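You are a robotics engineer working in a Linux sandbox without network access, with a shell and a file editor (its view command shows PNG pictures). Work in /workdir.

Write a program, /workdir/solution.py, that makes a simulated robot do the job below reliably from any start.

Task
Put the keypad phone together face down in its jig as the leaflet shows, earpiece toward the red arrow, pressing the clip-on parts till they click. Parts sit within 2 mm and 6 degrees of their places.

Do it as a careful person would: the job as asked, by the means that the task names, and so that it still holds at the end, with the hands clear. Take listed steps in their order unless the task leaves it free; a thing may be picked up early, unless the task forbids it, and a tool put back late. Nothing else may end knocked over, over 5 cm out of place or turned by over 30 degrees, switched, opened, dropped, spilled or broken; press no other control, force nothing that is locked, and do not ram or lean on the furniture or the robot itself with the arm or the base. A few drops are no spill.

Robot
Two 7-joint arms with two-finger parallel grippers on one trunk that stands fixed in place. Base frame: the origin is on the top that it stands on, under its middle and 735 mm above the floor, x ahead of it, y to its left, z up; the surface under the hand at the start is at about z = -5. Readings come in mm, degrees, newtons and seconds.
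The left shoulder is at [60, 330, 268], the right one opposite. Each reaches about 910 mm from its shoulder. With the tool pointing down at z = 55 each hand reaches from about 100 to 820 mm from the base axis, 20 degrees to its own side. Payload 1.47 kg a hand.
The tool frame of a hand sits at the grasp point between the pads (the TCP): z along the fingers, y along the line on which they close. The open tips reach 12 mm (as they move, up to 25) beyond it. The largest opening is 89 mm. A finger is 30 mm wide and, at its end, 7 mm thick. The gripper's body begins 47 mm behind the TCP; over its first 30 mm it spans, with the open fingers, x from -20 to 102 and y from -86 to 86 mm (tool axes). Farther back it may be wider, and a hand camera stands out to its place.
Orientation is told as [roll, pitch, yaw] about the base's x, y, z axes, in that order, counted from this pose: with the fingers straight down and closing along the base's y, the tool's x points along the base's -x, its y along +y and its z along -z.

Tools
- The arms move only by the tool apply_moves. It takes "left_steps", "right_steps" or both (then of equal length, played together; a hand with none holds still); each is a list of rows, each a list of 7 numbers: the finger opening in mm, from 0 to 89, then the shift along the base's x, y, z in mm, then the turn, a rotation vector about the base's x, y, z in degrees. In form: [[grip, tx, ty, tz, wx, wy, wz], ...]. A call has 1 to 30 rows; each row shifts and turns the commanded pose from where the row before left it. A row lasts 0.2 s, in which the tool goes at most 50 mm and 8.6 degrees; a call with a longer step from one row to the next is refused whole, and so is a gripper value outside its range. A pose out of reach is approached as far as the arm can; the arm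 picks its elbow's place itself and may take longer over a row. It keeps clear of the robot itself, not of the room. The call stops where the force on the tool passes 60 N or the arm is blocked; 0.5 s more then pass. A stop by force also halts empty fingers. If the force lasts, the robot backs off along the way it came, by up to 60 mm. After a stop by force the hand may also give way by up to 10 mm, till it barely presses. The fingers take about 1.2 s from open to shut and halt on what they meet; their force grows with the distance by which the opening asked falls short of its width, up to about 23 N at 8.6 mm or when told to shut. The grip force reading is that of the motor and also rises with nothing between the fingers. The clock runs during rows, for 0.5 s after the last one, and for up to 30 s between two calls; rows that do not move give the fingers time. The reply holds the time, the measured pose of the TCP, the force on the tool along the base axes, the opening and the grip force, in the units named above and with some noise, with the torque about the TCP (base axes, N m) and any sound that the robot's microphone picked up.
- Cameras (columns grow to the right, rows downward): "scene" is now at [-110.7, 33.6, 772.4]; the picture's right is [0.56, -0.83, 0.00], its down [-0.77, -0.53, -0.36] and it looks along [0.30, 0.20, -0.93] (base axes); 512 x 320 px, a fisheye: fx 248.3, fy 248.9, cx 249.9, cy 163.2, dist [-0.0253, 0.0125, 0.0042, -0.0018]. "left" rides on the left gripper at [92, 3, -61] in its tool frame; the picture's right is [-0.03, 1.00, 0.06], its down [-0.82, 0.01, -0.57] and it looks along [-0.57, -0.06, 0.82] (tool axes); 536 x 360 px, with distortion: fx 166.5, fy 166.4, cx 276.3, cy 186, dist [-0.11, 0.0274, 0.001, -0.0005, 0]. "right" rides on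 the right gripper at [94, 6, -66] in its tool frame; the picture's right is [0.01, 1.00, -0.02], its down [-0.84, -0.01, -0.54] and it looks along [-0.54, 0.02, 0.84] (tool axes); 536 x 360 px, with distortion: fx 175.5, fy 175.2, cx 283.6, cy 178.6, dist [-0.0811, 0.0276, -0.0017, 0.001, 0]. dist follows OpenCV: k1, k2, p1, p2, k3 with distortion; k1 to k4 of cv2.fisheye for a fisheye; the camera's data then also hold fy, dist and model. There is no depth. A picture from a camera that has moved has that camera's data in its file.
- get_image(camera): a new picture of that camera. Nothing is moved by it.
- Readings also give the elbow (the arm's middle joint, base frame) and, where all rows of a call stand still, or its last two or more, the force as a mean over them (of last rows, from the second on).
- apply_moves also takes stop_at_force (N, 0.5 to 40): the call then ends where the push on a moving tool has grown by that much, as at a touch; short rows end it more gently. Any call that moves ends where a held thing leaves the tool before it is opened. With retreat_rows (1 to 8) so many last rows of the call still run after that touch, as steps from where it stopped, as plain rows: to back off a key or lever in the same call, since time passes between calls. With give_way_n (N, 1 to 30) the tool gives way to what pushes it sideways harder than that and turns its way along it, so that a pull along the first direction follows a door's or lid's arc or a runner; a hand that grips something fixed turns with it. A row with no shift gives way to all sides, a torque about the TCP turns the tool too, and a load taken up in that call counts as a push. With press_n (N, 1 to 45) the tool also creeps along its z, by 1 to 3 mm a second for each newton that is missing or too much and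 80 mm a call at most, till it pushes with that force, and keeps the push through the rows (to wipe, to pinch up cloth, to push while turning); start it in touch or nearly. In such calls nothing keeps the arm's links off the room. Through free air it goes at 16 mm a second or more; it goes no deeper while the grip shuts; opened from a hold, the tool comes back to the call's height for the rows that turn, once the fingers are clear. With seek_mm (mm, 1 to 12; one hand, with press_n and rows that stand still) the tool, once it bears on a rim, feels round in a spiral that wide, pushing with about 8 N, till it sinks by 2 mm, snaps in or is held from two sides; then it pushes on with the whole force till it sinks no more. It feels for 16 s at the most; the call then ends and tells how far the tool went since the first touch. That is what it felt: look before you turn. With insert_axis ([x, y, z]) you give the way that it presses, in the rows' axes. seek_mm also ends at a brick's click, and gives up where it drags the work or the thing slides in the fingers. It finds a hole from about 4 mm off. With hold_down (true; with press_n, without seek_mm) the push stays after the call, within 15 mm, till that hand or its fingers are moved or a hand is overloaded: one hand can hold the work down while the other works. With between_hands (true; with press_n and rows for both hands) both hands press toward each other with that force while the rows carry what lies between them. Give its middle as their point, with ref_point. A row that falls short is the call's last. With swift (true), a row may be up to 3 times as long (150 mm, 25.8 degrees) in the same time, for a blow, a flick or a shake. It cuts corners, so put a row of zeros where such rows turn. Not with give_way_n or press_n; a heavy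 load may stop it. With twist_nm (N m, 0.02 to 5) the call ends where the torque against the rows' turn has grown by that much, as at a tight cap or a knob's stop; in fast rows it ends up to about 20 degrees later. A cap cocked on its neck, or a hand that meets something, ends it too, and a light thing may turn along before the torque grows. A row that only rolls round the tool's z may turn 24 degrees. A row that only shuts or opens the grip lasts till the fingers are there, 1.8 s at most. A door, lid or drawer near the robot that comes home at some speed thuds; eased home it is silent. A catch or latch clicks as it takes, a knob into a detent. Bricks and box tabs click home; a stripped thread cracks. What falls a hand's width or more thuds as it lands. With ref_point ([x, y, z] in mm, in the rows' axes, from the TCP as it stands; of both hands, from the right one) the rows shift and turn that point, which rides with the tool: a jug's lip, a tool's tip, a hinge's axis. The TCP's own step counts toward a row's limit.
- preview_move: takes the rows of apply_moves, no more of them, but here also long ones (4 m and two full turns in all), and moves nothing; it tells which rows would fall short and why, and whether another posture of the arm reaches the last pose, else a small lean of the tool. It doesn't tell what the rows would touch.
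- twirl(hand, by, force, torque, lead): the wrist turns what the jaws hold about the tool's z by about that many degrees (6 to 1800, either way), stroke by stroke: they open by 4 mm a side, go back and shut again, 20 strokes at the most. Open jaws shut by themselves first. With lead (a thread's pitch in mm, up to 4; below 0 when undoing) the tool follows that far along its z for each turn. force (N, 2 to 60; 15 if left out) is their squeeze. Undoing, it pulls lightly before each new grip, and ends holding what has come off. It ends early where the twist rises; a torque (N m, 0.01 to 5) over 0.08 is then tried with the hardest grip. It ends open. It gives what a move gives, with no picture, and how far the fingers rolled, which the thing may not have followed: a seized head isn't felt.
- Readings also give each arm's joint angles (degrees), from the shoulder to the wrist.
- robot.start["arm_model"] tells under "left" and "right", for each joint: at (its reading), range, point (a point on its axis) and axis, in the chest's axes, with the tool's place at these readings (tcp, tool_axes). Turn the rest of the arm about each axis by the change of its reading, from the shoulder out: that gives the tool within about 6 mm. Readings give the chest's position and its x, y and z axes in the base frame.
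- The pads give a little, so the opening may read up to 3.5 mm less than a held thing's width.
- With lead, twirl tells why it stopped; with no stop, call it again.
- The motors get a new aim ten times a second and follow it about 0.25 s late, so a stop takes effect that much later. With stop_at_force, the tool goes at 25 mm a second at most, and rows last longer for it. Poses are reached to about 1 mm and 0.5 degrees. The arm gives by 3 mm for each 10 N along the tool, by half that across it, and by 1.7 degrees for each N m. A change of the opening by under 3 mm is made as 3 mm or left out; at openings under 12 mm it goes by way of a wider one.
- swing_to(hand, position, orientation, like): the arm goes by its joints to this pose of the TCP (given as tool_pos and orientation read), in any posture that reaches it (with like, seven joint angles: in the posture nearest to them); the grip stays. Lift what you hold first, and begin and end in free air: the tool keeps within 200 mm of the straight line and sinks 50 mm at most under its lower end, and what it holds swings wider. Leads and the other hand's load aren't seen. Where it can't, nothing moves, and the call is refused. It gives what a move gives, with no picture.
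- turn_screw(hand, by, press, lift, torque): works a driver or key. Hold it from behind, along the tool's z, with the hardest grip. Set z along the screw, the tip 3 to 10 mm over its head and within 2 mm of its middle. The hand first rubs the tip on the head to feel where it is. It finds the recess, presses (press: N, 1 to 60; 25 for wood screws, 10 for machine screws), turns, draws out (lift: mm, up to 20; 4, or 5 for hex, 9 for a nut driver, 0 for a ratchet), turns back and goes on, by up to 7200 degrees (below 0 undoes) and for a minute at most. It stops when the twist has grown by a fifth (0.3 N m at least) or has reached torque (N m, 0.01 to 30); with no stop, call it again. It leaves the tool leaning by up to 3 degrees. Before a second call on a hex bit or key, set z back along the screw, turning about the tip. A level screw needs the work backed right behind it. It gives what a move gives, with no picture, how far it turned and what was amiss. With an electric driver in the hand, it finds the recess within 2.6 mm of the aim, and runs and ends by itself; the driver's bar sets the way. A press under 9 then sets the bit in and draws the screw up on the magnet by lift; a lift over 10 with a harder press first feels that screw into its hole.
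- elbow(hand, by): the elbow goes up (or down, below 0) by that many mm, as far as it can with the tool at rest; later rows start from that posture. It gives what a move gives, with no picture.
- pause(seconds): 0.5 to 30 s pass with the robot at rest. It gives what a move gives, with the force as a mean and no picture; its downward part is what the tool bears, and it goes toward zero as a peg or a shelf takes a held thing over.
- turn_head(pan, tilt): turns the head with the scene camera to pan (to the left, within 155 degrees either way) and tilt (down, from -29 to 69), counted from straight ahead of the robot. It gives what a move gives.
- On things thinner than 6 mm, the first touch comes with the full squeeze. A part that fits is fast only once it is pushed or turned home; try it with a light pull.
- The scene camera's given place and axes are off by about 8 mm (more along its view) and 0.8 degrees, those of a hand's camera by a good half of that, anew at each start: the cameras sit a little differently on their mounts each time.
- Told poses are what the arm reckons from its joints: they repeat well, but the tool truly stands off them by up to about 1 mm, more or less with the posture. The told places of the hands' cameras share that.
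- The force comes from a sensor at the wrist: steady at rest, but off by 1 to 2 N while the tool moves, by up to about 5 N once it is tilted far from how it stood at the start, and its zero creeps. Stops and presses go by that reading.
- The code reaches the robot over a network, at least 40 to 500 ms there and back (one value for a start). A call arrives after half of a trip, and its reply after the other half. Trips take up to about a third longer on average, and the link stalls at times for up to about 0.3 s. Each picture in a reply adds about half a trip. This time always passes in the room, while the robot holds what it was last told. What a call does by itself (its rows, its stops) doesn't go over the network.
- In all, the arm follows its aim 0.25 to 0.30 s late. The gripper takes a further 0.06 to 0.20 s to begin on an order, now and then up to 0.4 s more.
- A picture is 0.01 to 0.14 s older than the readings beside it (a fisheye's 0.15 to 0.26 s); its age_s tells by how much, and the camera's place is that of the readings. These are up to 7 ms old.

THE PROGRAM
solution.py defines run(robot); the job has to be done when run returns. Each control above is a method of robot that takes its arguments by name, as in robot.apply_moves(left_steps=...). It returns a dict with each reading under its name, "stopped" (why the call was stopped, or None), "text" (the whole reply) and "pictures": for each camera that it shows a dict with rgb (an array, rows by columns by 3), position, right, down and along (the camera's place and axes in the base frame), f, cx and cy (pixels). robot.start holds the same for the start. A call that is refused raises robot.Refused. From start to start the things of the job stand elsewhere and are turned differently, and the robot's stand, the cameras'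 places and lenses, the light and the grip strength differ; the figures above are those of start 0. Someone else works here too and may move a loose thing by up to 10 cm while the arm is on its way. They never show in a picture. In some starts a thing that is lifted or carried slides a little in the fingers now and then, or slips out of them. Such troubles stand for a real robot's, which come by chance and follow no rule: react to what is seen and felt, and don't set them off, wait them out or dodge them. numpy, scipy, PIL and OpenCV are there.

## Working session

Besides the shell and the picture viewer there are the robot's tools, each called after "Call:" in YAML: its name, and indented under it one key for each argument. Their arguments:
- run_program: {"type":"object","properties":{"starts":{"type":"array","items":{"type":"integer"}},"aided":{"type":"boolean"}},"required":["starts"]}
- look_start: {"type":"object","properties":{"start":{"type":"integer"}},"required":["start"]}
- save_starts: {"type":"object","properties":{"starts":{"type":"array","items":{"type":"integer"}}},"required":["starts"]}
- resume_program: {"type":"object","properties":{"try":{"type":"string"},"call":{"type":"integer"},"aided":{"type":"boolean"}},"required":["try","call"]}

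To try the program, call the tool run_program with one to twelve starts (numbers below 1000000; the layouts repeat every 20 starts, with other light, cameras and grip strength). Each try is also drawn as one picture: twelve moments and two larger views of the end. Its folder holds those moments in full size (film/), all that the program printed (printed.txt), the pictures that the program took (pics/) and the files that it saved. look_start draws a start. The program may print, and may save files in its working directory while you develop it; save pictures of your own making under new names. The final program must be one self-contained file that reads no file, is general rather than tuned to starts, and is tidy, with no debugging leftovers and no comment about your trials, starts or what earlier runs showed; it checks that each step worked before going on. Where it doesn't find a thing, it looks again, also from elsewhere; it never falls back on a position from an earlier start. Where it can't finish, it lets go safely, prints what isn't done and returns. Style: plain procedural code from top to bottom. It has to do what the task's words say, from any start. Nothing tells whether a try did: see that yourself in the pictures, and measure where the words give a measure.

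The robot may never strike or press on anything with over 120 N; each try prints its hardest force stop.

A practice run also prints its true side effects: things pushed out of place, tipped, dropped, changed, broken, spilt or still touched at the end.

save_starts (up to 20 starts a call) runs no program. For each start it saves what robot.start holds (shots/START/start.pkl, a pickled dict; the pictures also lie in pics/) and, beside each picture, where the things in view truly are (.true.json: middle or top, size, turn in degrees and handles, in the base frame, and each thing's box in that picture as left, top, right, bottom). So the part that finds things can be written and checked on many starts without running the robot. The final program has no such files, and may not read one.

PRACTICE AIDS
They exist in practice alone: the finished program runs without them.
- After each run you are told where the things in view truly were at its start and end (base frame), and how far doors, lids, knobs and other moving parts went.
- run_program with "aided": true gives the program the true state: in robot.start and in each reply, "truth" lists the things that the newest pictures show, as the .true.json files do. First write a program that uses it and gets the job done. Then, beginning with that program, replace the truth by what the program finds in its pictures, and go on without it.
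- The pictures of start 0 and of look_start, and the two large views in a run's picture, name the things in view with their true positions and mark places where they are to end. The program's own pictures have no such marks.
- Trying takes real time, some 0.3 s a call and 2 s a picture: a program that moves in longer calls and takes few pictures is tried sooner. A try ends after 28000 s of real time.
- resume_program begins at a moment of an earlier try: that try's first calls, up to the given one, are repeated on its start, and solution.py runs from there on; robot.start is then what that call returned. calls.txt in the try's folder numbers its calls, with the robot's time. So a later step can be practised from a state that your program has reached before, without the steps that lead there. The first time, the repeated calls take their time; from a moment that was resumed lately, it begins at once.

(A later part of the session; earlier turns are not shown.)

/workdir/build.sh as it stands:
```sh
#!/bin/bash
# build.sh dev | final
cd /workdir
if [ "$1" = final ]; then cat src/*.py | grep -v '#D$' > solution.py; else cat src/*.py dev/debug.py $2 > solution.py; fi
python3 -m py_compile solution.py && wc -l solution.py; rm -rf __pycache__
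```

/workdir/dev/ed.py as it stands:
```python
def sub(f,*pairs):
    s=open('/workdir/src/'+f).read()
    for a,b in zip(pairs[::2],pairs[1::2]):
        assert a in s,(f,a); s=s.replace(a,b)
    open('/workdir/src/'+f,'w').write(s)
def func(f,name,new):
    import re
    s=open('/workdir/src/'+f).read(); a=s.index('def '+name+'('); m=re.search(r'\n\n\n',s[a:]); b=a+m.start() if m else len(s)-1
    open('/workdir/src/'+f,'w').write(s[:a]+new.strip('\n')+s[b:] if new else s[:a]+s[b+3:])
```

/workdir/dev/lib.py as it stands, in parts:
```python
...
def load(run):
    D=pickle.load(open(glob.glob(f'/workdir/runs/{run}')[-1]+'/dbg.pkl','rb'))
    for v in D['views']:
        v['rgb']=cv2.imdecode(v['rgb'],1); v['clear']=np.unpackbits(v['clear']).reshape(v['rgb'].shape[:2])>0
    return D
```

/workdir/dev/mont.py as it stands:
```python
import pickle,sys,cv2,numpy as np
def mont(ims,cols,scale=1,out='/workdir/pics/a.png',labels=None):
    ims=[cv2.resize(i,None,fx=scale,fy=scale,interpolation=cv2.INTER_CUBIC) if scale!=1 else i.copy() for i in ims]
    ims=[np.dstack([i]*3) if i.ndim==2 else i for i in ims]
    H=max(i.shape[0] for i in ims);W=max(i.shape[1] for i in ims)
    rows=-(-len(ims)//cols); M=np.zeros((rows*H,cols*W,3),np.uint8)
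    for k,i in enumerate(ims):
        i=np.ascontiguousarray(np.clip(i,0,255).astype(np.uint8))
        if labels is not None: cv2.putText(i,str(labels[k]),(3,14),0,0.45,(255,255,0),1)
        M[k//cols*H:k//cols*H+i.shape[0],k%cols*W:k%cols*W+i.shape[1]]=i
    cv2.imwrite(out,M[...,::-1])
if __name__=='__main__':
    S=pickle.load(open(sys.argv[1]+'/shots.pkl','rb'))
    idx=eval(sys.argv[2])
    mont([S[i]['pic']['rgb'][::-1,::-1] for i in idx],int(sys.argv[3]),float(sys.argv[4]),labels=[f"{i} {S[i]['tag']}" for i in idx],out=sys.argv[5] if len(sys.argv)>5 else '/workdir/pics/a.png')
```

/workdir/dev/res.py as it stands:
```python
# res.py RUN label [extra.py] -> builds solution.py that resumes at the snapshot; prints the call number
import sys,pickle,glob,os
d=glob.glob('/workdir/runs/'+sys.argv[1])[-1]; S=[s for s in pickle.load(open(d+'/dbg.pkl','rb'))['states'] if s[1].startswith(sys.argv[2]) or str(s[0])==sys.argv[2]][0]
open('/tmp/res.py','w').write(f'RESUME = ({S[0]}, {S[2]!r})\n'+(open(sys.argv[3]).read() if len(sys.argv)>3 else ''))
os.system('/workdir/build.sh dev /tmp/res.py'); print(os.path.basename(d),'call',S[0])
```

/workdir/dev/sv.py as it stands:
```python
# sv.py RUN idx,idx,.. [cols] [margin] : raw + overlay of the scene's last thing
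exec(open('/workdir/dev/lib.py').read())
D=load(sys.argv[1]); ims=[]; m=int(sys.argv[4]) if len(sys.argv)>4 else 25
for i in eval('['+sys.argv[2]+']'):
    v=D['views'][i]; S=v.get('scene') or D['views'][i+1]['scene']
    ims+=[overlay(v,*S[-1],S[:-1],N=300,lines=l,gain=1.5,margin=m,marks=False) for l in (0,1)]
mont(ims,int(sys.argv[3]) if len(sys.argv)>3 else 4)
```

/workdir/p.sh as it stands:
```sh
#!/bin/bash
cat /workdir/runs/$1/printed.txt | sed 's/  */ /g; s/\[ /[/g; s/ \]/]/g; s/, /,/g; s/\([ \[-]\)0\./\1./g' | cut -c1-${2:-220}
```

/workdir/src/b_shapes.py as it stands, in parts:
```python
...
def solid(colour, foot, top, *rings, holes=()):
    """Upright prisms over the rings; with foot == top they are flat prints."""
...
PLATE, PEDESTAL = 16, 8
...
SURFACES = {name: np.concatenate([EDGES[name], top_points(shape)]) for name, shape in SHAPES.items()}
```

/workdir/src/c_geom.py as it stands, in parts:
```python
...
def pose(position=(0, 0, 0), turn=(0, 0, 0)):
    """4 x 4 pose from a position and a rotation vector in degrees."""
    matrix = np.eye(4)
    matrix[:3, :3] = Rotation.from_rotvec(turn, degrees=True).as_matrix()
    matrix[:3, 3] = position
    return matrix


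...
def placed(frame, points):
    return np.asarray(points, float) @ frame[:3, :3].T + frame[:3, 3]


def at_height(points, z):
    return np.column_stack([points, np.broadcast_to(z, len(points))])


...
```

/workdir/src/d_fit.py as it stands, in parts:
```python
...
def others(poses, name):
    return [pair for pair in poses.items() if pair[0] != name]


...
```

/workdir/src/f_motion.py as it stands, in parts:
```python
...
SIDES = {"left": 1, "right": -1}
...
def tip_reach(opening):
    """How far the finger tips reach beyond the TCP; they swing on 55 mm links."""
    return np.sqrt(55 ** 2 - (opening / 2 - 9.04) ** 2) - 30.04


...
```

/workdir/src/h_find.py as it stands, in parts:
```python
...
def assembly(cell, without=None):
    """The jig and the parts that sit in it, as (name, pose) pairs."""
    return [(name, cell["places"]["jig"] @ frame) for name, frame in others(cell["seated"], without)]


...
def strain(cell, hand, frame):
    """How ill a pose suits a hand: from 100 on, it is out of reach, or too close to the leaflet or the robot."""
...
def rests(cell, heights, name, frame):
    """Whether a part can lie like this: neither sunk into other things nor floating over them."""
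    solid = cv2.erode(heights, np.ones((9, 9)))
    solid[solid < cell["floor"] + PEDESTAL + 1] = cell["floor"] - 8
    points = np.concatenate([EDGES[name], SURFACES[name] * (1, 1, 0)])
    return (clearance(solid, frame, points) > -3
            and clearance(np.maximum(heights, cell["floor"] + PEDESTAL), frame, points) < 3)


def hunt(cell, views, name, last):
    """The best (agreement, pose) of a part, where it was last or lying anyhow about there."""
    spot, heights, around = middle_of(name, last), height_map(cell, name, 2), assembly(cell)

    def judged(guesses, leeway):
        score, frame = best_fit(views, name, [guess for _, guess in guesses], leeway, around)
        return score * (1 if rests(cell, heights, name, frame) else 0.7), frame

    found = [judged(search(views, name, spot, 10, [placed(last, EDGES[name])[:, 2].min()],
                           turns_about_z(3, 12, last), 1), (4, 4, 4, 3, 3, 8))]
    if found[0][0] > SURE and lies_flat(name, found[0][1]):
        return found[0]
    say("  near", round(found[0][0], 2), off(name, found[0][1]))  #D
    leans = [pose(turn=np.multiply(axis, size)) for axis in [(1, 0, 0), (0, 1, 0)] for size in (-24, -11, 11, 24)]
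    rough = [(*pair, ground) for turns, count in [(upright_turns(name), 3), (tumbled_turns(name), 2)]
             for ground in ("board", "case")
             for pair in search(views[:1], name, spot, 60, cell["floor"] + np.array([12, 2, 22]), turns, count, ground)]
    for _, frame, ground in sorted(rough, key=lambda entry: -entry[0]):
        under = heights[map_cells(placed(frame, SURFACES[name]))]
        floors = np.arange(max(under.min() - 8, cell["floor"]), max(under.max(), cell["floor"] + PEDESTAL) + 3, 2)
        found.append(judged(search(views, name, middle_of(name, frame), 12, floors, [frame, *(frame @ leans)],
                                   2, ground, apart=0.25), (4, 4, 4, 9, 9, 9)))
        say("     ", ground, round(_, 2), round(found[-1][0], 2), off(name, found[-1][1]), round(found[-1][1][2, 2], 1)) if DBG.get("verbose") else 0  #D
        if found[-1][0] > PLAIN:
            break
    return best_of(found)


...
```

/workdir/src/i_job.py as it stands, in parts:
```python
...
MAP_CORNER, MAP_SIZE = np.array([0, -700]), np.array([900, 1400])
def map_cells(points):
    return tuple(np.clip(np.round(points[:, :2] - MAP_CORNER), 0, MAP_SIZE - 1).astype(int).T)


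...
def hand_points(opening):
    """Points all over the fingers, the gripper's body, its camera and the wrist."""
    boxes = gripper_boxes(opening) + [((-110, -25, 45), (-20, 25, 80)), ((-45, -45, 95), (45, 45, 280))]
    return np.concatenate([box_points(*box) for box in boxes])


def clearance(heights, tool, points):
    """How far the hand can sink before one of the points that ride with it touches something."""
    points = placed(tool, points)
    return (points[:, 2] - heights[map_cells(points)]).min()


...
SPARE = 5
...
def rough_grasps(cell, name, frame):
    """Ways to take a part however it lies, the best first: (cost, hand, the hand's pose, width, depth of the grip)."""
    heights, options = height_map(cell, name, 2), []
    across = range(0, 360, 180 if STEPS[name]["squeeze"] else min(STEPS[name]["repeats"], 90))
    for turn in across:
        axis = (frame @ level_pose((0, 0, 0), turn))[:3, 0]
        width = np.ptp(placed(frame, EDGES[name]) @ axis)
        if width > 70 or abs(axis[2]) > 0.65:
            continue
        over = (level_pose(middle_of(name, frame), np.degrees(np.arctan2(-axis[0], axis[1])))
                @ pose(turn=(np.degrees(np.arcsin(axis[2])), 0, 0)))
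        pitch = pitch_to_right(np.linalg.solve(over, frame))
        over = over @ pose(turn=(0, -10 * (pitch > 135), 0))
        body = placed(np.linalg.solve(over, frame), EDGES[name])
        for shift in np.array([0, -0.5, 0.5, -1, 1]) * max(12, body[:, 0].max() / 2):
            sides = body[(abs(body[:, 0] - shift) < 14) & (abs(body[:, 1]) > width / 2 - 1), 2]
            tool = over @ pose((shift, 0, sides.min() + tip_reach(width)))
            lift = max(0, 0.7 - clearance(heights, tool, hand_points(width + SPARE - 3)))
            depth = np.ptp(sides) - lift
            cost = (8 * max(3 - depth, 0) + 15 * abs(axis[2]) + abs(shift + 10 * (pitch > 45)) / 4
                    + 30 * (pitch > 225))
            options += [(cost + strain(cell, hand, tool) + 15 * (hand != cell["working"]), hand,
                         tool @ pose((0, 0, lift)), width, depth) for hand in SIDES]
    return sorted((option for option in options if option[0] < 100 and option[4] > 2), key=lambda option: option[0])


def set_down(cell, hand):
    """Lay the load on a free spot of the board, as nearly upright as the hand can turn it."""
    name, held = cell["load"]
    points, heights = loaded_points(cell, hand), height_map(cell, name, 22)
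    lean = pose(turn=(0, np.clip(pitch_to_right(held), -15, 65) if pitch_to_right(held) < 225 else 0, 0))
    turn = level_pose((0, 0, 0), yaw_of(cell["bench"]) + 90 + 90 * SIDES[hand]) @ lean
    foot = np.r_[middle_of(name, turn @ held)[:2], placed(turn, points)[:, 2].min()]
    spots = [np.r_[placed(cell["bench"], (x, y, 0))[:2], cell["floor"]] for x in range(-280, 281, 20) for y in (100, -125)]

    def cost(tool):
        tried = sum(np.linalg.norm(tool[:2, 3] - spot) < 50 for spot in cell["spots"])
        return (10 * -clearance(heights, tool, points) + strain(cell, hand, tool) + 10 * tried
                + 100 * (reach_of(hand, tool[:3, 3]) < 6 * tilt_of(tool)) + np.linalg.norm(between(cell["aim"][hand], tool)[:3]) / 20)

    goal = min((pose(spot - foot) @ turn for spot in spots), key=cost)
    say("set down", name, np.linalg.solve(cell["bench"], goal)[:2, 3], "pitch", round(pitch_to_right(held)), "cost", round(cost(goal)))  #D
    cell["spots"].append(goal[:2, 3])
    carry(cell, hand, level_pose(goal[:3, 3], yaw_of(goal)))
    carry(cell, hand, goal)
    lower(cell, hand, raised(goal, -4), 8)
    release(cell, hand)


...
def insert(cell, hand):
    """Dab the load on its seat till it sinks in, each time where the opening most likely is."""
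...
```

```bash
cd /workdir && ./p.sh 017_start24
```

```text
[424 v-1] == earpiece
[430 v1] near .23 [-48.5 7.6 5.4 -6. 11.6 .]
[430 v1] locate earpiece right .9 [.4 -.6 1. -179.8 3.5 .] foot 8.46 
[434 v3] locate earpiece right .94 [.6 -.8 .7 -178.9 3.7 .] foot 8.11 
[442 v3] grip right opening 15.9 26.2 [-.07 -.06 -.1 -. -. -.08] [.1 .2 .4]
[448 v4] sight jig [.13 .18 -.] [.16 .08 -.03] .94 held [.17 -.02 -. .03 .01 .] .91 [1.2 -.4 .1 179.4 .1 .]
[450 v4] dab [. .] [.03 .22 .7 .11 .07 .06] [.4 .1 .6]
[458 v6] locate earpiece right .95 [-. -.8 .2 179.6 1.8 .] foot 18.61 jig [-.19 .04 .21] [.14 .2 -.05]
[458 v6] sits? [-.11 -.57 -. -. -. -.53]
[462 v6] pat [-.42 .84 .34] [.2 -.1 1.2]
[463 v6] press [-.52 .94 .24] [-.3 -.3 2.7] .0
[464 v6] press [-.92 .93 .04] [-.7 -.6 6.6] .0
[465 v6] press [-.92 1.03 -.06] [-1.5 -1.3 9.2] .0
[466 v6] press [-.92 1.13 -.06] [-1.7 -3.7 13.9] .0
[467 v6] == circuit board
[473 v8] locate circuit board right .92 [.1 -.6 .9 .2 .3 .] foot 8.31 
[473 v8] drag circuit board [-8. -.] 100
[478 v8] drag [-1.1 -1.7 5.2]
[479 v8] drag [.1 -.2 .3] [-3.37 .13 .14 -.1 -.1 -.39]
[486 v10] locate circuit board right .9 [.7 -.9 .9 .1 .7 .] foot 8.36 
[486 v10] drag circuit board [-8. -.] 100
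[491 v10] drag [-1. -1.7 5.3]
[492 v10] drag [. .4 1.] [-1.05 -.76 -.26 -. .1 .01]
[499 v12] locate circuit board right .9 [.9 -.6 1. .1 .5 .] foot 8.42 
[499 v12] drag circuit board [-8. -.] 100
[504 v12] drag [-.9 -2. 5.1]
[505 v12] drag [.3 .1 .7] [-1.87 -.62 -.16 .1 . .01]
[512 v14] locate circuit board right .91 [.1 -.9 .6 . .5 .] foot 8.03 
[512 v14] drag circuit board [-8. -.] 100
[517 v14] drag [-1.1 -2.2 5.2]
[518 v14] drag [.5 -.1 .8] [.49 .29 -.16 . -. -.09]
[525 v16] locate circuit board right .91 [.3 -.7 .9 . .8 .] foot 8.31 
[525 v16] drag circuit board [-8. -.] 100
[530 v16] drag [-1. -1.6 5.5]
[531 v16] drag [.2 . .8] [-1.3 .07 -.16 .1 -.1 .11]
[538 v18] locate circuit board right .9 [.3 -.8 1.2 . 1. .] foot 8.67 
[538 v18] drag circuit board [-8. -.] 100
[543 v18] drag [-1. -1.8 5.1]
[544 v18] drag [.6 .1 1.] [-2.8 .2 -.26 -. -.1 -.29]
Traceback (most recent call last):
 File "solution.py",line 1418,in run
 try: _run(Spy(robot))
 File "solution.py",line 1373,in run
 if resume(cell): return assemble(cell) #D
 File "solution.py",line 1381,in assemble
 mount_part(cell,name)
 File "solution.py",line 1351,in mount_part
 raise Trouble(f"the {name} isn't in its seat")
<run_path>.Trouble: the circuit board isn't in its seat
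 real 235 cpu 7 views 19
```

```bash
cd /workdir && cat > /tmp/e.py <<'EOF'
exec(open('/workdir/dev/ed.py').read())
func('i_job.py','height_map','''
def height_map(cell, without, margin, lowest=0, pedestal=0):
    """For each square millimetre, the top of what is known to stand within the margin of it."""
    loose = [pair for pair in others(cell["places"], without) if pair[0] not in cell["seated"]]
    points = np.concatenate([placed(frame, SURFACES[name]) for name, frame in assembly(cell) + loose]
                            + [at_height(cell["pedestals"], cell["floor"] + pedestal)])
    heights = np.full(MAP_SIZE, cell["floor"] + lowest, np.float32)
    np.maximum.at(heights, map_cells(points), points[:, 2])
    return cv2.dilate(heights, np.ones((2 * margin + 1,) * 2))
''')
sub('i_job.py','''    heights, options = height_map(cell, name, 2), []''','''    heights, pedestals, options = height_map(cell, name, 2), height_map(cell, name, 2, 0, PEDESTAL), []''',
'''            tool = over @ pose((shift, 0, sides.min() + tip_reach(width)))
            lift = max(0, 0.7 - clearance(heights, tool, hand_points(width + SPARE - 3)))
            depth = np.ptp(sides) - lift
            cost = (8 * max(3 - depth, 0) + 15 * abs(axis[2]) + abs(shift + 10 * (pitch > 45)) / 4
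                    + 30 * (pitch > 225))
            options += [(cost + strain(cell, hand, tool) + 15 * (hand != cell["working"]), hand,
                         tool @ pose((0, 0, lift)), width, depth) for hand in SIDES]
    return sorted((option for option in options if option[0] < 100 and option[4] > 2), key=lambda option: option[0])
''','''            depth, fingers = max(np.ptp(sides), 4), hand_points(width + SPARE - 3)
            tool = over @ pose((shift, 0, sides.max() - depth + tip_reach(width)))
            lift = max(0, 0.4 - clearance(heights, tool, fingers))
            tool, depth = tool @ pose((0, 0, lift)), depth - lift
            cost = (8 * max(3 - depth, 0) + 100 * (depth < min(2, 0.7 * np.ptp(sides))) + 15 * abs(axis[2])
                    + abs(shift + 10 * (pitch > 45)) / 4 + 30 * (pitch > 225)
                    + 25 * (clearance(pedestals, tool, fingers) < -1))
            options += [(cost + strain(cell, hand, tool) + 15 * (hand != cell["working"]), hand, tool, width, depth)
                        for hand in SIDES]
    return sorted((option for option in options if option[0] < 100), key=lambda option: option[0])
''','''height_map(cell, name, 22)''','''height_map(cell, name, 22, 0, PEDESTAL)''')
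sub('h_find.py','''    solid[solid < cell["floor"] + PEDESTAL + 1] = cell["floor"] - 8''','''    solid[solid < cell["floor"] + 1] -= 8''')
EOF
python3 /tmp/e.py; python3 dev/res.py 017_start24 467
```

```text
1428 solution.py
017_start24 call 467
```

Call:
resume_program:
  try: "017_start24"
  call: 467
  aided: true

```text
start 24: the program ran to its end; ended at 2679 s after 820 calls; force stops 0; side effects: the hand isn't clear of kp frame; picture: runs/018_start24/film.png
truly, at the start (base frame, mm): front shell middle [275.0, 137.0, 21.0], turned 96.0 degrees; display middle [226.0, 223.0, 19.0], turned -93.0 degrees; keypad middle [301.0, 227.0, 19.0], turned -82.0 degrees; round menu key middle [223.0, 294.0, 19.0], turned -87.0 degrees; green call key middle [278.0, 297.0, 19.0], turned -87.0 degrees; red call key middle [333.0, 299.0, 19.0], turned -87.0 degrees; earpiece middle [364.0, 232.0, 18.0], turned 103.0 degrees; green circuit board middle [279.0, -86.0, 17.0], turned 78.0 degrees; camera middle [398.0, -81.0, 19.0], turned 111.0 degrees; ringer speaker middle [415.0, -146.0, 18.0], turned -113.0 degrees; rear frame middle [284.0, -179.0, 22.0], turned -97.0 degrees; small battery middle [412.0, -239.0, 19.0], turned 177.0 degrees; orange back cover middle [292.0, -271.0, 20.0], turned 92.0 degrees; keypad phone leaflet middle [589.0, 36.0, 129.0], turned -89.0 degrees; phone jig middle [315.0, 23.0, 17.0], turned -87.0 degrees; keypad phone parts board middle [320.0, 23.0, 11.0], turned -87.0 degrees
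truly, at the end (base frame, mm): front shell middle [344.0, 52.0, 29.0], turned -91.0 degrees; display middle [372.0, 51.0, 28.0], turned -91.0 degrees; green circuit board middle [344.0, 52.0, 33.0], turned -91.0 degrees; camera middle [389.0, 52.0, 38.0], turned -89.0 degrees; ringer speaker middle [302.0, 53.0, 36.0], turned 89.0 degrees; rear frame middle [345.0, -18.0, 24.0], turned -91.0 degrees; orange back cover middle [303.0, -244.0, 20.0], turned 89.0 degrees; keypad phone parts board middle [347.0, 48.0, 11.0], turned -91.0 degrees; phone jig middle [344.0, 51.0, 17.0], turned -91.0 degrees; keypad phone leaflet middle [591.0, 36.0, 129.0], turned -91.0 degrees
                                                                                                                                                                                                                                                                                                                                                                                                                                                                                                                                                                                                                                                                                                                                                                                                                                                                                                                                                                                                                                                                                                                                                                                                                                                                                                                                                                                                                                                                                                                                                                                                                                                                                                                                                                                    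                                                                                                                                                                                                                                                                                                                                                                                                                                                                                                                                                                                                                                                                                                                                                                                    real 2465 cpu 576 views 281
```

```bash
cd /workdir && ./p.sh 018_start24
```

```text
[467 v-1] == circuit board
[473 v1] locate circuit board right .9 [.2 -.7 .9 .2 .5 .] foot 8.33 
[487 v1] grip right opening 50.0 25.2 [.02 -.92 .26 -.4 -. .14] [-.5 -3.2 2.9]
[491 v2] sight jig [-.2 -.37 -.14] [.16 .07 -.07] .83 held [-.27 -.29 .15 -.25 .03 -.2] .68 [-.7 -.4 -.1 .2 .2 .]
[493 v2] dab [. .] [-.22 -.51 .25 .07 -.15 -.17] [.2 . .7]
[500 v4] locate circuit board right .79 [-. -. 1. . .4 .] foot 24.48 jig [.07 .17 -.13] [-.12 .26 -.06]
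[500 v4] sits? [-.12 .07 -. -. -. -.29]
[503 v4] pat [-.94 .11 .44] [-.1 -.4 .7]
[504 v4] press [-1.04 .21 .34] [-.3 -.6 3.1] .0
[505 v4] press [-1.24 .2 .24] [-1.3 -1.5 7.5] .0
[506 v4] press [-1.25 .5 .14] [-2. -4. 13.7] .0
[507 v4] == ringer speaker
[513 v6] near .15 [-9.8 5.3 1.5 174.6 5.3 .]
[513 v6] locate ringer speaker right .96 [.5 -.9 .9 -179. 2. .] foot 8.38 
[517 v8] locate ringer speaker right .96 [.3 -.9 1. -179.2 1.7 .] foot 8.43 
[523 v8] grip right opening 30.0 26.1 [-.23 -.23 . .2 .1 -.25] [.4 -.2 .6]
[527 v9] sight jig [.29 .1 .13] [-.08 .43 -.36] .92 held [-.32 -.46 .11 -.22 -.34 -.02] .8 [-.4 .6 .6 179.9 .4 .]
[529 v9] dab [. .] [-.26 .12 1.31 -.16 -.12 -.09] [. -.1 1.1]
[531 v9] dab [.3 -.1] [-.56 .11 1.31 -.16 -.12 -.09] [.3 . 1.]
[533 v9] dab [.4 .] [.36 -.26 1.31 -.16 -.02 -.19] [.2 -.2 1.4]
[535 v9] dab [.4 .3] [.55 .05 1.21 .04 .38 .31] [.1 .1 1.2]
[537 v9] dab [-.3 -.5] [-.64 -.49 1.2 -.16 -.02 -.09] [-.2 -.3 1.3]
[539 v9] dab [.2 .6] [.13 .54 1.41 -.16 -.02 -.09] [.2 .1 .8]
[541 v9] dab [. -.6] [-.53 -.69 1.5 -.16 -.02 -.09] [.4 -.2 .7]
[543 v9] dab [1.1 .] [.84 .26 1.31 .34 -.22 -.09] [.7 -.1 1.2]
[545 v9] dab [-1.1 .3] [-.57 .3 3.21 .34 -.22 -.09] [.3 -.1 .5]
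[547 v9] dab [.3 -.7] [-.04 -.47 1.31 .04 .38 .41] [.4 . 1.2]
[549 v9] dab [1.1 -.5] [.96 -.44 1.61 -.16 -.12 .01] [.6 -.1 1.]
[551 v9] dab [-1.3 .1] [-.96 .19 2.11 -.16 -.12 -.09] [.3 -.2 .6]
[553 v9] dab [-.4 1.] [-.39 1.11 2.11 -.16 -.12 .01] [.8 -.2 .7]
[555 v9] dab [-1.5 -.3] [-1.83 -.73 1.8 -.06 .38 -.09] [.4 . .6]
[557 v9] dab [1.5 .2] [1.25 .07 1.31 .24 -.12 .01] [.4 -.2 .9]
[559 v9] dab [.4 -1.] [.68 -1.05 1.4 .24 -.12 .01] [.5 -.1 .7]
[565 v11] locate ringer speaker right .88 [.9 -. 1.6 -179.6 1.4 .] foot 28.07 jig [-.38 -.32 -.02] [-.47 .18 .09]
[565 v11] sits? [-.52 .56 2.77 . . -.5]
[568 v11] pat [-.79 -.3 2.14] [.3 . 1.5]
[569 v11] press [-.89 -.11 1.84] [-.8 -2.1 6.7] .0
[570 v11] press [-.89 -.11 1.74] [-1.1 -1.6 8.8] .0
[571 v11] press [-.79 -.2 .84] [-1.9 -1.8 9.4] .0
[572 v11] press [-.99 -.11 .74] [-3.6 -5.1 16.2] .0
[573 v11] == camera
[579 v13] near .11 [-4.4 7. -.8 -179.9 1. .]
[579 v13] locate camera right .94 [-.4 -. .2 -90.5 3.1 .] foot 8.36 
[585 v15] check left jig [-.03 -.53 -.] [-.41 .05 .04] .87
[589 v17] locate camera left .96 [-.8 .2 -. .4 1.9 .] foot 8.26 
[599 v17] grip left opening 12.0 25.7 [-.25 -.19 .08 -. .1 .03] [. -.2 .5]
[603 v18] sight jig [-.18 -.08 .19] [-.37 -. .01] .81 held [-.11 -.4 .11 .14 -.04 -.] .91 [-1.3 -.4 .3 .3 .1 1.]
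[605 v18] dab [. .] [-.79 .5 2.01 .04 -.06 .17] [-.3 -.4 .9]
[607 v18] dab [. .] [. .82 1.81 .04 -.06 .17] [.2 -.2 1.2]
[609 v18] dab [. -.1] [-.28 .01 1.81 .14 -.06 -.33] [.2 -.4 1.1]
[611 v18] dab [.4 -.1] [-.17 -.29 2.01 .14 -.06 -.33] [. -.4 1.2]
[613 v18] dab [.5 .] [.12 .02 1.91 -.36 .04 .17] [-.2 -.3 .9]
[615 v18] dab [.7 .] [.42 -.07 1.91 .04 -.06 .17] [-.2 -.2 1.1]
[617 v18] dab [1. .1] [1.1 .85 1.91 .04 -.06 .17] [. -.3 1.3]
[619 v18] dab [-.9 -.3] [-.77 -.2 1.91 .14 -.06 -.03] [-.3 -.3 1.1]
[621 v18] dab [1. -.1] [.54 -.67 2.01 .14 .04 -.03] [.2 -.3 1.1]
[623 v18] dab [1. .1] [1.32 .25 2. -.36 .14 -.03] [-.1 -.3 .9]
[625 v18] dab [.6 .4] [.31 .63 1.81 .04 -.06 -.03] [-.2 -.3 1.3]
[627 v18] dab [-.4 -.9] [-.06 -.68 1.91 .04 -.06 -.03] [. -.3 1.5]
[629 v18] dab [1.1 -.3] [1.24 -.65 2. .04 -.06 -.03] [.1 -.4 1.1]
[631 v18] dab [-1.4 -.1] [-.87 -.2 2.31 .04 -.06 -.03] [-.3 -.2 .9]
[633 v18] dab [-1.6 .1] [-2.18 .07 2.41 .04 -.06 -.03] [.1 -.3 .9]
[635 v18] dab [.8 .1] [1.12 .25 1.91 -.36 .14 -.03] [.4 -.2 1.]
[641 v20] locate camera left .88 [1. .1 1.3 -.9 4.5 .] foot 28.61 jig [.02 -.38 -.26] [-.34 -.14 -.11]
[641 v20] sits? [.03 .63 3.31 . -. -.39]
[644 v20] pat [.36 .15 1.94] [-.4 . 1.6]
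[645 v20] press [.16 .24 1.74] [-.7 .5 5.5] .0
[646 v20] press [-.13 .03 1.34] [. .4 7.] .0
[647 v20] press [-.33 -.27 1.14] [-.9 . 9.2] .0
[648 v20] press [-1.2 -1.1 1.24] [-1.8 1.4 13.8] .0
[649 v20] == rear frame
[655 v22] locate rear frame left .79 [-.4 .2 .7 -.2 .2 .] foot 8.43 
[663 v22] grip left opening 56.0 24.9 [.09 -.4 .36 .1 -. -.14] [.1 -.5 .4]
[668 v23] sight jig [. -.04 .] [-.34 -.14 -.11] .22 held [-.12 -.28 .14 -.42 .01 -.05] .62 [-.9 .1 .1 . .3 .]
[670 v23] dab [. .] [-.68 .86 11.53 -.41 -.43 .25] [.2 -.7 2.]
[672 v23] dab [. .] [-.14 -.52 11.44 -.51 -.33 -.05] [-.3 -.4 1.9]
[674 v23] dab [.1 .1] [-.45 -.53 11.74 .09 -.13 .06] [-.1 -.6 1.6]
[676 v23] dab [.1 .1] [-.37 .17 11.94 -.11 -.03 -.14] [.2 -.6 1.7]
[678 v23] dab [.4 .1] [.44 .19 11.64 -.01 -.13 -.04] [.2 -.8 1.6]
[680 v23] dab [.5 -.2] [.33 .19 11.74 -.01 -.03 -.04] [.3 -.6 1.6]
[682 v23] dab [.7 -.4] [.54 -.1 11.74 -.11 .07 .06] [.2 -.4 1.8]
[684 v23] dab [-1. .] [-.87 .46 11.53 -.01 -.13 .06] [-.8 -.4 2.3]
[686 v23] dab [1.2 -.1] [.05 -.32 11.94 .09 .07 .06] [.2 -.6 1.6]
[688 v23] dab [1.2 .] [1.34 -.18 11.85 -.11 .17 .06] [.4 -.7 2.]
[690 v23] dab [-1.1 -.2] [-.66 -.04 11.63 -.01 -.13 .16] [-.4 -.9 1.7]
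[692 v23] dab [.2 .8] [-.36 -.13 11.64 .09 -.03 -.14] [.3 -.7 2.2]
[694 v23] dab [.3 .8] [.43 .29 11.84 .29 .07 -.24] [.4 -.5 2.2]
[696 v23] dab [.7 -.8] [.84 -.1 11.65 -.01 -.03 -.14] [-.5 -.4 2.]
[698 v23] dab [.2 .9] [.22 .79 11.44 .09 -.13 -.14] [.3 -.6 2.]
[700 v23] dab [-1.3 -.3] [-1.45 -.16 11.23 -.11 -.13 -.04] [. -.6 .8]
[706 v25] near .18 [8.9 13.6 11.2 15.8 2.2 17.]
[706 v25] locate rear frame left .52 [. .1 .1 .7 17.1 17.] foot 12.12 jig [4.24 3.24 .72] [-.34 -.14 -.11]
[710 v27] near .58 [.1 .3 .3 .6 17.1 17.]
[710 v27] locate rear frame left .58 [. .2 .3 .6 17.1 17.] foot 12.27 jig [-1.91 -.13 -.07] [-.43 -.16 -.06]
[738 v39] survey rear fr .82 [-1.7 -.4 -7.3 4.2 .8 17.],
[742 v41] near .48 [.3 .2 .4 .6 17. 17.]
[742 v41] locate rear frame left .48 [.3 .3 .5 .6 17.1 17.] foot 12.47 jig [.1 .23 -.11] [-.46 -.17 -.06]
[746 v43] near .56 [.2 .2 .4 .6 17. 17.]
[746 v43] locate rear frame left .56 [.2 .2 .4 .6 17. 17.] foot 12.38 jig [-.7 -.02 .3] [-.48 -.2 -.03]
[774 v55] survey rear fr .75,
[778 v57] near .51 [. .4 . .6 17. 17.]
[778 v57] locate rear frame left .51 [. .4 . .6 17. 17.] foot 12.06 jig [-.76 -.13 -.12] [-.46 -.21 -.01]
[782 v59] near .57 [.1 .3 .3 .6 16.9 17.]
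[782 v59] locate rear frame left .58 [.1 .3 .3 .6 16.9 17.] foot 12.29 jig [.38 .07 .18] [-.48 -.18 .03]
[810 v71] survey rear fr .76,
[814 v73] near .5 [.4 .2 .8 .6 16.9 17.]
[814 v73] locate rear frame left .5 [.4 .2 .8 .6 16.9 17.] foot 12.78 jig [-.37 .22 -.28] [-.45 -.21 .04]
[818 v75] near .57 [.2 .3 .2 .6 16.9 17.]
[818 v75] locate rear frame left .57 [.2 .2 .2 .6 17. 17.] foot 12.22 jig [.48 -.13 .36] [-.37 -.19 .06]
rear frame: the rear frame is nowhere to be seen
[846 v87] survey rear fr .77,
[850 v89] near .5 [.1 .1 .5 .6 17.2 17.]
[850 v89] locate rear frame left .51 [.1 .1 .4 .6 17.1 17.] foot 12.47 jig [-.48 -.07 -.24] [-.36 -.21 .08]
[854 v91] near .58 [.1 .2 .3 .5 17. 17.]
[854 v91] locate rear frame left .58 [.1 .2 .3 .5 17. 17.] foot 12.33 jig [.57 -.02 .11] [-.35 -.22 .11]
[882 v103] survey rear fr .77 [-1.4 -.8 -7.6 4. .8 17.],
[886 v105] near .5 [.2 .1 .2 .6 16.9 17.]
[886 v105] locate rear frame left .5 [.2 .1 .2 .6 16.9 17.] foot 12.26 jig [-.38 .05 -.22] [-.35 -.21 .12]
[890 v107] near .56 [.2 .1 .2 .5 16.8 17.]
[890 v107] locate rear frame left .56 [.2 .1 .2 .5 16.8 17.] foot 12.21 jig [.29 .02 .26] [-.42 -.15 .15]
[918 v119] survey rear fr .76 [-1.4 -. -7.1 4. .9 17.],
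[922 v121] near .5 [.1 .2 .5 .5 17. 17.]
[922 v121] locate rear frame left .5 [.1 .2 .5 .5 17. 17.] foot 12.5 jig [-.46 -.05 -.26] [-.42 -.17 .16]
[926 v123] near .56 [.1 .2 .3 .5 17.1 17.]
[926 v123] locate rear frame left .56 [.1 .2 .3 .5 17.1 17.] foot 12.33 jig [.72 .04 .28] [-.42 -.2 .18]
[954 v135] survey rear fr .78,
[958 v137] near .49 [.3 .3 .8 .5 16.8 17.]
[958 v137] locate rear frame left .5 [.3 .2 .7 .5 16.9 17.] foot 12.71 jig [-.75 .19 -.19] [-.41 -.21 .18]
[962 v139] near .56 [.2 .2 .4 .5 16.9 17.]
[962 v139] locate rear frame left .56 [.2 .2 .4 .6 16.9 17.] foot 12.4 jig [.52 -.02 .29] [-.38 -.23 .2]
rear frame: the rear frame is nowhere to be seen
[990 v151] survey rear fr .78,
[994 v153] near .48 [.3 .3 .5 .5 17. 17.]
[994 v153] locate rear frame left .49 [.3 .3 .4 .5 17. 17.] foot 12.42 jig [-.63 -.14 -.41] [-.36 -.22 .21]
[998 v155] near .56 [.2 .2 . .5 16.7 17.]
[998 v155] locate rear frame left .56 [.2 .2 . .5 16.7 17.] foot 12.05 jig [.32 -.13 .22] [-.28 -.15 .24]
[1026 v167] survey rear fr .76,
[1030 v169] near .49 [.4 .3 .5 .6 16.5 17.]
[1030 v169] locate rear frame left .49 [.4 .3 .5 .6 16.5 17.] foot 12.5 jig [-.34 .29 -.18] [-.28 -.17 .26]
[1034 v171] near .57 [.2 .3 .3 .7 17.1 17.]
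[1034 v171] locate rear frame left .57 [.2 .3 .3 .7 17.1 17.] foot 12.3 jig [.39 -.08 .33] [-.26 -.16 .26]
[1062 v183] survey rear fr .79 [-1.7 -.3 -7.1 3.9 1. 17.],
[1066 v185] near .49 [.4 .4 .6 .5 17.1 17.]
[1066 v185] locate rear frame left .49 [.4 .4 .7 .5 17.2 17.] foot 12.69 jig [-.43 .03 -.33] [-.25 -.16 .28]
[1070 v187] near .56 [.2 .3 .3 .5 17. 17.]
[1070 v187] locate rear frame left .56 [.2 .3 .3 .5 17. 17.] foot 12.33 jig [.39 -.11 .41] [-.24 -.17 .3]
[1098 v199] survey rear fr .76,
[1102 v201] near .48 [.2 .3 .5 .5 17. 17.]
[1102 v201] locate rear frame left .48 [.2 .3 .5 .6 17.1 17.] foot 12.49 jig [-.51 .1 -.22] [-.27 -.17 .31]
[1106 v203] near .56 [.1 .3 .3 .6 17. 17.]
[1106 v203] locate rear frame left .56 [.1 .3 .3 .6 17. 17.] foot 12.31 jig [.7 -.27 .17] [-.26 -.17 .34]
rear frame: the rear frame is nowhere to be seen
[1134 v215] survey rear fr .78,
[1138 v217] near .49 [.2 .3 .5 .6 16.8 17.]
[1138 v217] locate rear frame left .5 [.2 .3 .5 .7 17. 17.] foot 12.49 jig [-.63 .15 -.41] [-.26 -.16 .35]
[1142 v219] near .56 [.1 .2 .3 .7 16.8 17.]
[1142 v219] locate rear frame left .57 [.1 .3 .4 .6 16.8 17.] foot 12.36 jig [.63 -.04 .26] [-.3 -.13 .36]
[1170 v231] survey rear fr .77,
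[1174 v233] near .5 [.1 .2 .5 .6 17.1 17.]
[1174 v233] locate rear frame left .5 [.1 .2 .5 .5 16.9 17.] foot 12.51 jig [-.59 -.02 -.2] [-.3 -.13 .38]
[1178 v235] near .58 [. .2 .3 .5 17.2 17.]
[1178 v235] locate rear frame left .58 [. .2 .3 .5 17.1 17.] foot 12.35 jig [.6 .02 .1] [-.25 -.14 .43]
[1206 v247] survey rear fr .78,
[1210 v249] near .49 [.3 .3 .5 .5 17.1 17.]
[1210 v249] locate rear frame left .49 [.3 .3 .5 .5 17.1 17.] foot 12.56 jig [-.55 .13 -.08] [-.24 -.13 .44]
[1214 v251] near .56 [.2 .2 .3 .6 16.9 17.]
[1214 v251] locate rear frame left .56 [.2 .2 .3 .6 16.9 17.] foot 12.36 jig [.6 -.02 .23] [-.22 -.14 .47]
[1242 v263] survey rear fr .77,
[1246 v265] near .5 [.1 .2 .4 .5 16.8 17.]
[1246 v265] locate rear frame left .5 [.1 .2 .4 .5 16.8 17.] foot 12.4 jig [-.56 -.11 -.21] [-.21 -.13 .46]
[1250 v267] near .57 [.1 .3 .2 .5 17. 17.]
[1250 v267] locate rear frame left .57 [.1 .3 .2 .5 17. 17.] foot 12.25 jig [.11 .04 .13] [-.2 -.11 .47]
rear frame: the rear frame is nowhere to be seen
[1264 v273] survey rear fr .75,
[1268 v275] check right jig [.45 .56 -.44] [-.23 -.11 .4] .31
[1270 v276] find_jig [.34 .3 .29 .29 .29 .28] [.84 .76 .4 .37 .39 .3] [.6 -.2 .4 -. .3 .]
[1274 v278] check right jig [-.04 -.37 .04] [-.16 -.36 .43] .75
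[1278 v280] near .72 [.7 .3 .5 .3 16.8 17.]
[1278 v280] locate rear frame right .72 [.7 .3 .5 .3 16.8 17.] foot 12.43 
[1278 v280] lay out rear frame right cost 13 width 56 depth 9.2 tilt 17
[1285 v280] grip right opening 35.2 22.1 [-1.13 -.26 10.37 -.23 -.37 .21] [-2.9 -10.4 16.2]
rear frame: the fingers didn't close on the rear frame
Traceback (most recent call last):
 File "solution.py",line 1420,in run
 try: _run(Spy(robot))
 File "solution.py",line 1375,in run
 if resume(cell): return assemble(cell) #D
 File "solution.py",line 1383,in assemble
 mount_part(cell,name)
 File "solution.py",line 1353,in mount_part
 raise Trouble(f"the {name} isn't in its seat")
<run_path>.Trouble: the rear frame isn't in its seat
 real 2465 cpu 576 views 281
```

```bash
cd /workdir && cat dev/lib.py; python3 dev/sv.py 018_start24 4,11,20,22,25,27 4 30
```

```text
import sys,glob,pickle,time,json,os
os.environ.setdefault('OMP_NUM_THREADS','1'); os.environ.setdefault('OPENBLAS_NUM_THREADS','1')
sys.path.insert(0,'/workdir/dev')
for _f in sorted(glob.glob('/workdir/src/*.py')): exec(compile(open(_f).read(),_f,'exec'))
from mont import mont
import geo
cv2.setNumThreads(1)
np.set_printoptions(precision=2,suppress=True,linewidth=170)
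TN={'jig':'phone jig','circuit board':'green circuit board','battery':'small battery','back cover':'orange back cover'}
def true_pose(T,n):
    t=T[TN.get(n,n)]; return level_pose([*t['centre'][:2],t['foot_top_z'][0]],t['yaw'])
def mkview(p,blur=0.7):
    v={k:p[k] for k in('rgb','f','fy','cx','cy','dist','model')}; P=np.eye(4); P[:3,:3]=geo.camR(p); P[:3,3]=p['position']
    v['pose']=P; v['blur']=blur; v['clear']=np.ones(p['rgb'].shape[:2],bool); return v
def overlay(view,name,frame,around=(),N=400,marks=True,gain=1.3,margin=12,lines=True):
    px=project(view,placed(frame,EDGES[name]))
    px=np.clip(px,0,[536,360]); lo=px.min(0)-margin; hi=px.max(0)+margin; k=N/(hi-lo).max(); lo=(lo+hi)/2-N/k/2
    im=cv2.warpAffine(view['rgb'],np.array([[k,0,-k*lo[0]],[0,k,-k*lo[1]]]),(N,N),flags=cv2.INTER_CUBIC)
    cl=cv2.warpAffine(view['clear'].astype(np.uint8),np.array([[k,0,-k*lo[0]],[0,k,-k*lo[1]]]),(N,N))
    im=np.clip(im*gain,0,255).astype(np.uint8); im[cl==0]=im[cl==0]*0.8+np.array([0,0,50])
    if lines:
        lab=draw([*around,(name,frame)],lambda p:(project(view,p)-lo)*k,view['pose'][:3,3],np.array([N,N]))
        e=(lab!=np.roll(lab,1,0))|(lab!=np.roll(lab,1,1)); o=cv2.dilate((lab>=OWN).astype(np.uint8),np.ones((3,3)))>0
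        im[e&o]=im[e&o]*0.4+np.array([0,150,150]); im[e&~o]=im[e&~o]*0.6+np.array([90,0,90])
    m=edge_marks(view,name,frame,around) if marks and lines else None
    if m:
        a=project(view,placed(frame,m['points']))
        for p,q,w in zip(a,m['pixels'],m['weights']):
            s=np.linalg.norm(w[1])
            if s>2: cv2.line(im,tuple(((p-lo)*k).astype(int)),tuple(((p-lo)*k+(q-p)*25).astype(int)),(255,0,0) if s>5 else (255,255,0),1)
    return np.ascontiguousarray(im[::-1,::-1])
exec(compile(open('/workdir/dev/debug.py').read(),'debug','exec'))
def load(run):
    D=pickle.load(open(glob.glob(f'/workdir/runs/{run}')[-1]+'/dbg.pkl','rb'))
    for v in D['views']:
        v['rgb']=cv2.imdecode(v['rgb'],1); v['clear']=np.unpackbits(v['clear']).reshape(v['rgb'].shape[:2])>0
    return D
```

View /workdir/pics/a.png

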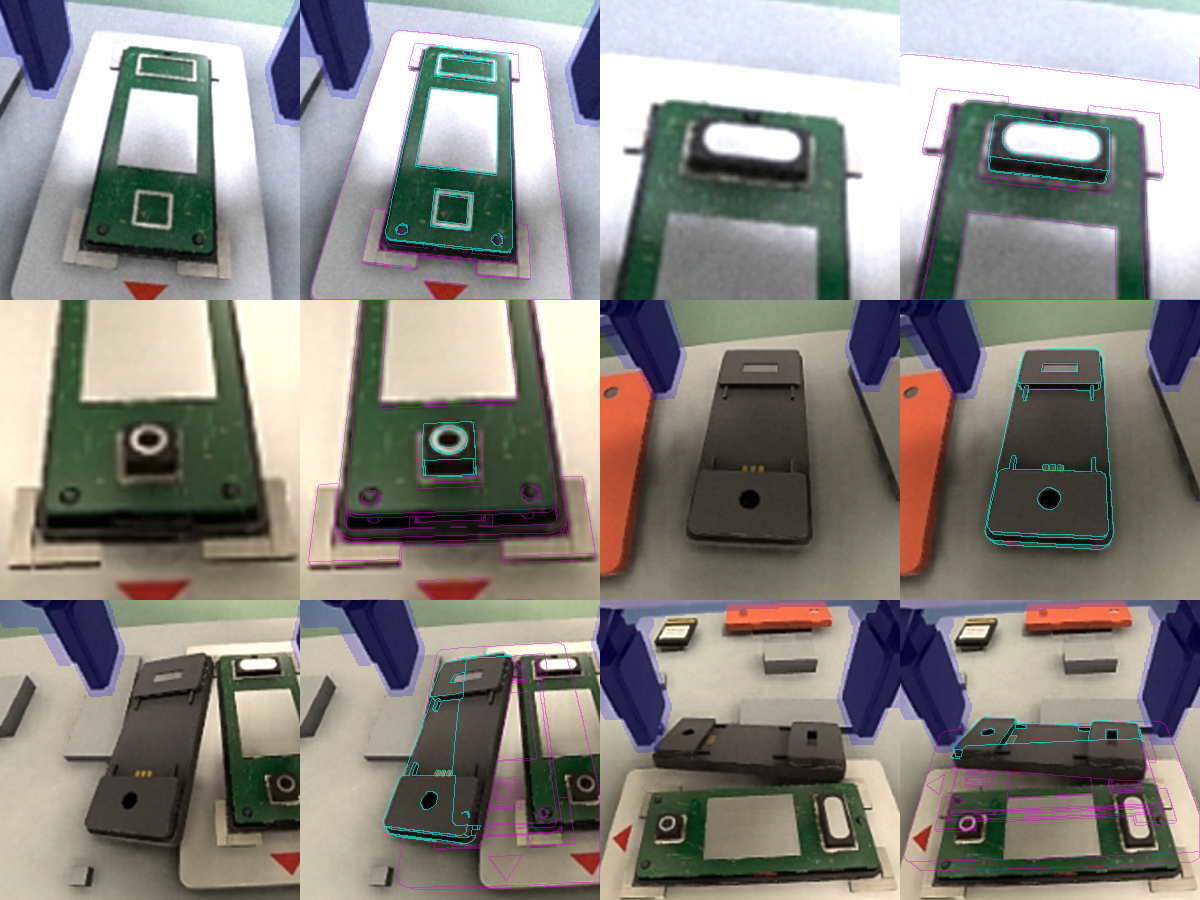

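```bash
cd /workdir && cat > /tmp/t.py <<'EOF'
exec(open('/workdir/dev/lib.py').read())
D=pickle.load(open('runs/018_start24/dbg.pkl','rb'))
for i in (4,11,15,17,20,25):
    T=D['views'][i]['truth']
    print(i,[(n[:6],T[n]['foot_top_z'],T[n]['tilt']) for n in ('phone jig','front shell','green circuit board','ringer speaker','camera','rear frame','small battery','orange back cover') if n in T])
print(T['camera']); print(T['ringer speaker']);print(T['green circuit board'])
C=pickle.loads(D['states'][-1][2]); print(C['floors'])
for n,name,kw,r in D['log']:
    if n in (571,647): print(r['text'][:600])
EOF
python3 /tmp/t.py; ls pics | head -40
```

```text
4 [('phone ', [8.0, 27.0], 0), ('front ', [24.0, 35.0], 0), ('green ', [31.0, 35.0], 0), ('ringer', [16.0, 21.0], 0), ('camera', [16.0, 22.0], 0), ('rear f', [15.0, 29.0], 0), ('small ', [16.0, 22.0], 0), ('orange', [16.0, 24.0], 0)]
11 [('phone ', [8.0, 27.0], 0), ('front ', [24.0, 35.0], 0), ('green ', [31.0, 35.0], 0), ('ringer', [35.0, 40.0], 0), ('camera', [16.0, 22.0], 0), ('rear f', [15.0, 29.0], 0), ('small ', [16.0, 22.0], 0), ('orange', [16.0, 24.0], 0)]
15 [('phone ', [8.0, 27.0], 0), ('front ', [24.0, 35.0], 0), ('green ', [31.0, 35.0], 0), ('ringer', [34.0, 39.0], 0), ('camera', [16.0, 22.0], 0), ('rear f', [15.0, 29.0], 0), ('small ', [16.0, 22.0], 0), ('orange', [16.0, 24.0], 0)]
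17 [('phone ', [8.0, 27.0], 0), ('front ', [24.0, 35.0], 0), ('green ', [31.0, 35.0], 0), ('ringer', [34.0, 39.0], 0), ('camera', [16.0, 22.0], 0), ('rear f', [15.0, 29.0], 0), ('small ', [16.0, 22.0], 0), ('orange', [16.0, 24.0], 0)]
20 [('phone ', [8.0, 27.0], 0), ('front ', [24.0, 35.0], 0), ('green ', [31.0, 35.0], 0), ('ringer', [34.0, 39.0], 0), ('camera', [35.0, 41.0], 0), ('rear f', [15.0, 29.0], 0), ('small ', [16.0, 22.0], 0), ('orange', [16.0, 24.0], 0)]
25 [('phone ', [8.0, 27.0], 0), ('front ', [24.0, 35.0], 0), ('green ', [31.0, 35.0], 0), ('ringer', [34.0, 39.0], 0), ('camera', [35.0, 41.0], 0), ('rear f', [7.0, 44.0], 17), ('small ', [16.0, 22.0], 0), ('orange', [16.0, 24.0], 0)]
{'name': 'camera', 'centre': [388.0, 48.0, 38.0], 'size': [12.0, 12.0, 6.0], 'yaw': -90.0, 'tilt': 0, 'foot_top_z': [35.0, 41.0]}
{'name': 'ringer speaker', 'centre': [301.0, 48.0, 36.0], 'size': [30.0, 14.0, 6.0], 'yaw': 90.0, 'tilt': 0, 'foot_top_z': [34.0, 39.0]}
{'name': 'green circuit board', 'centre': [343.0, 48.0, 33.0], 'size': [50.0, 120.0, 4.0], 'yaw': -90.0, 'tilt': 0, 'foot_top_z': [31.0, 35.0]}
{'right': np.float64(7.748378820042049), 'left': np.float64(7.648378820042048)}
time_s: 926.5
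left_tool_pos: [409.5, 398.7, 329.3]
left_orientation: [-0.2, -0.2, 89.9]
left_force: [-0.2, 0.0, 0.4]
left_torque: [0.0, -0.04, 0.01]
left_grip_width: 0.0
left_finger_force: 19.7
left_joint angles: [-17.3, -24.1, 5.0, 123.7, 1.9, 80.2, -103.2]
left_elbow: [-7.0, 303.9, 557.0]
right_tool_pos: [298.1, 15.3, 63.4]
right_orientation: [0.1, 0.1, -91.5]
right_force: [-1.9, -1.8, 9.4]
right_torque: [-0.11, 0.09, 0.02]
right_grip_width: 0.0
right_finger_force: 19.9
right_joint angles: [-4.6, 14.4, 59.0, 138.5, -21.4, 35.8, -17.4]
right_elbow: [162.0, -293.0, 545.0]
right joints allow a 
time_s: 1050.6
left_tool_pos: [384.4, 11.8, 64.3]
left_orientation: [-0.2, 0.2, 88.3]
left_force: [-0.9, 0.0, 9.2]
left_torque: [0.06, 0.0, 0.01]
left_grip_width: 0.0
left_finger_force: 20.0
left_joint angles: [-83.2, -20.3, 127.7, 130.8, 25.9, 39.0, -66.0]
left_elbow: [85.9, 194.0, 532.0]
right_tool_pos: [409.1, -260.0, 330.2]
right_orientation: [-0.1, 0.0, -89.9]
right_force: [0.7, -0.2, 0.1]
right_torque: [0.03, 0.1, 0.03]
right_grip_width: 88.8
right_finger_force: 0.0
right_joint angles: [-14.0, -25.6, 20.0, 123.1, 8.6, 81.3, -87.2]
right_elbow: [-15.0, -292.9, 554.0]
left joints allow a t
a.png
b.png
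c.png
```

```bash
cd /workdir && ls runs; ls runs/00[1-5]*/pics | head -60; du -sh runs
```

```text
002_start1
005_start17
006_start14
007_start52
008_start52
009_start0
010_start0
011_start20
011_start21
012_start20
012_start21
013_start20
013_start22
013_start23
013_start24
013_start25
013_start26
013_start27
013_start29
013_start36
013_start38
014_start24
014_start25
015_start24
016_start24
017_start24
018_start24
runs/002_start1/pics:
000_left.json
000_left.png
000_right.json
000_right.png
000_scene.json
000_scene.png

runs/005_start17/pics:
000_left.json
000_left.png
000_right.json
000_right.png
000_scene.json
000_scene.png
002_left.json
002_left.png
005_left.json
005_left.png
007_left.json
007_left.png
009_left.json
009_left.png
012_left.json
012_left.png
014_left.json
014_left.png
016_left.json
016_left.png
018_left.json
018_left.png
021_left.json
021_left.png
023_left.json
023_left.png
025_left.json
025_left.png
028_left.json
028_left.png
030_left.json
030_left.png
777M	runs
```

```bash
cd /workdir && cat > /tmp/t.py <<'EOF'
import cv2,glob,sys,numpy as np
sys.path.insert(0,'dev')
from mont import mont
fs=sorted(glob.glob('runs/005_start17/pics/*left.png'))+sorted(glob.glob('runs/006_start14/pics/*t.png'))
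print(len(fs))
ims=[cv2.putText(cv2.resize(cv2.imread(f)[...,::-1],(134,90)),str(i),(2,12),0,.45,(255,0,0)) for i,f in enumerate(fs)]
mont(ims[:48],8)
import json
EOF
python3 /tmp/t.py
```

```text
16
```

View /workdir/pics/a.png

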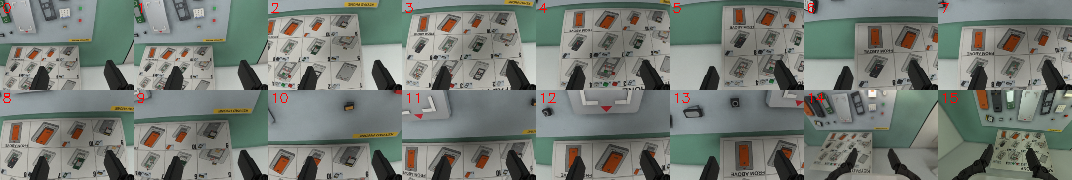

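```bash
cd /workdir && cat > /tmp/t.py <<'EOF'
import cv2,glob,sys,numpy as np
sys.path.insert(0,'dev')
from mont import mont
fs=sorted(glob.glob('runs/005_start17/pics/*left.png'))
ims=[cv2.resize(cv2.imread(fs[i])[::-1,::-1,::-1],None,fx=1.6,fy=1.6,interpolation=cv2.INTER_CUBIC) for i in (3,4)]
mont(ims,2)
EOF
python3 /tmp/t.py
```

```text
(no output)
```

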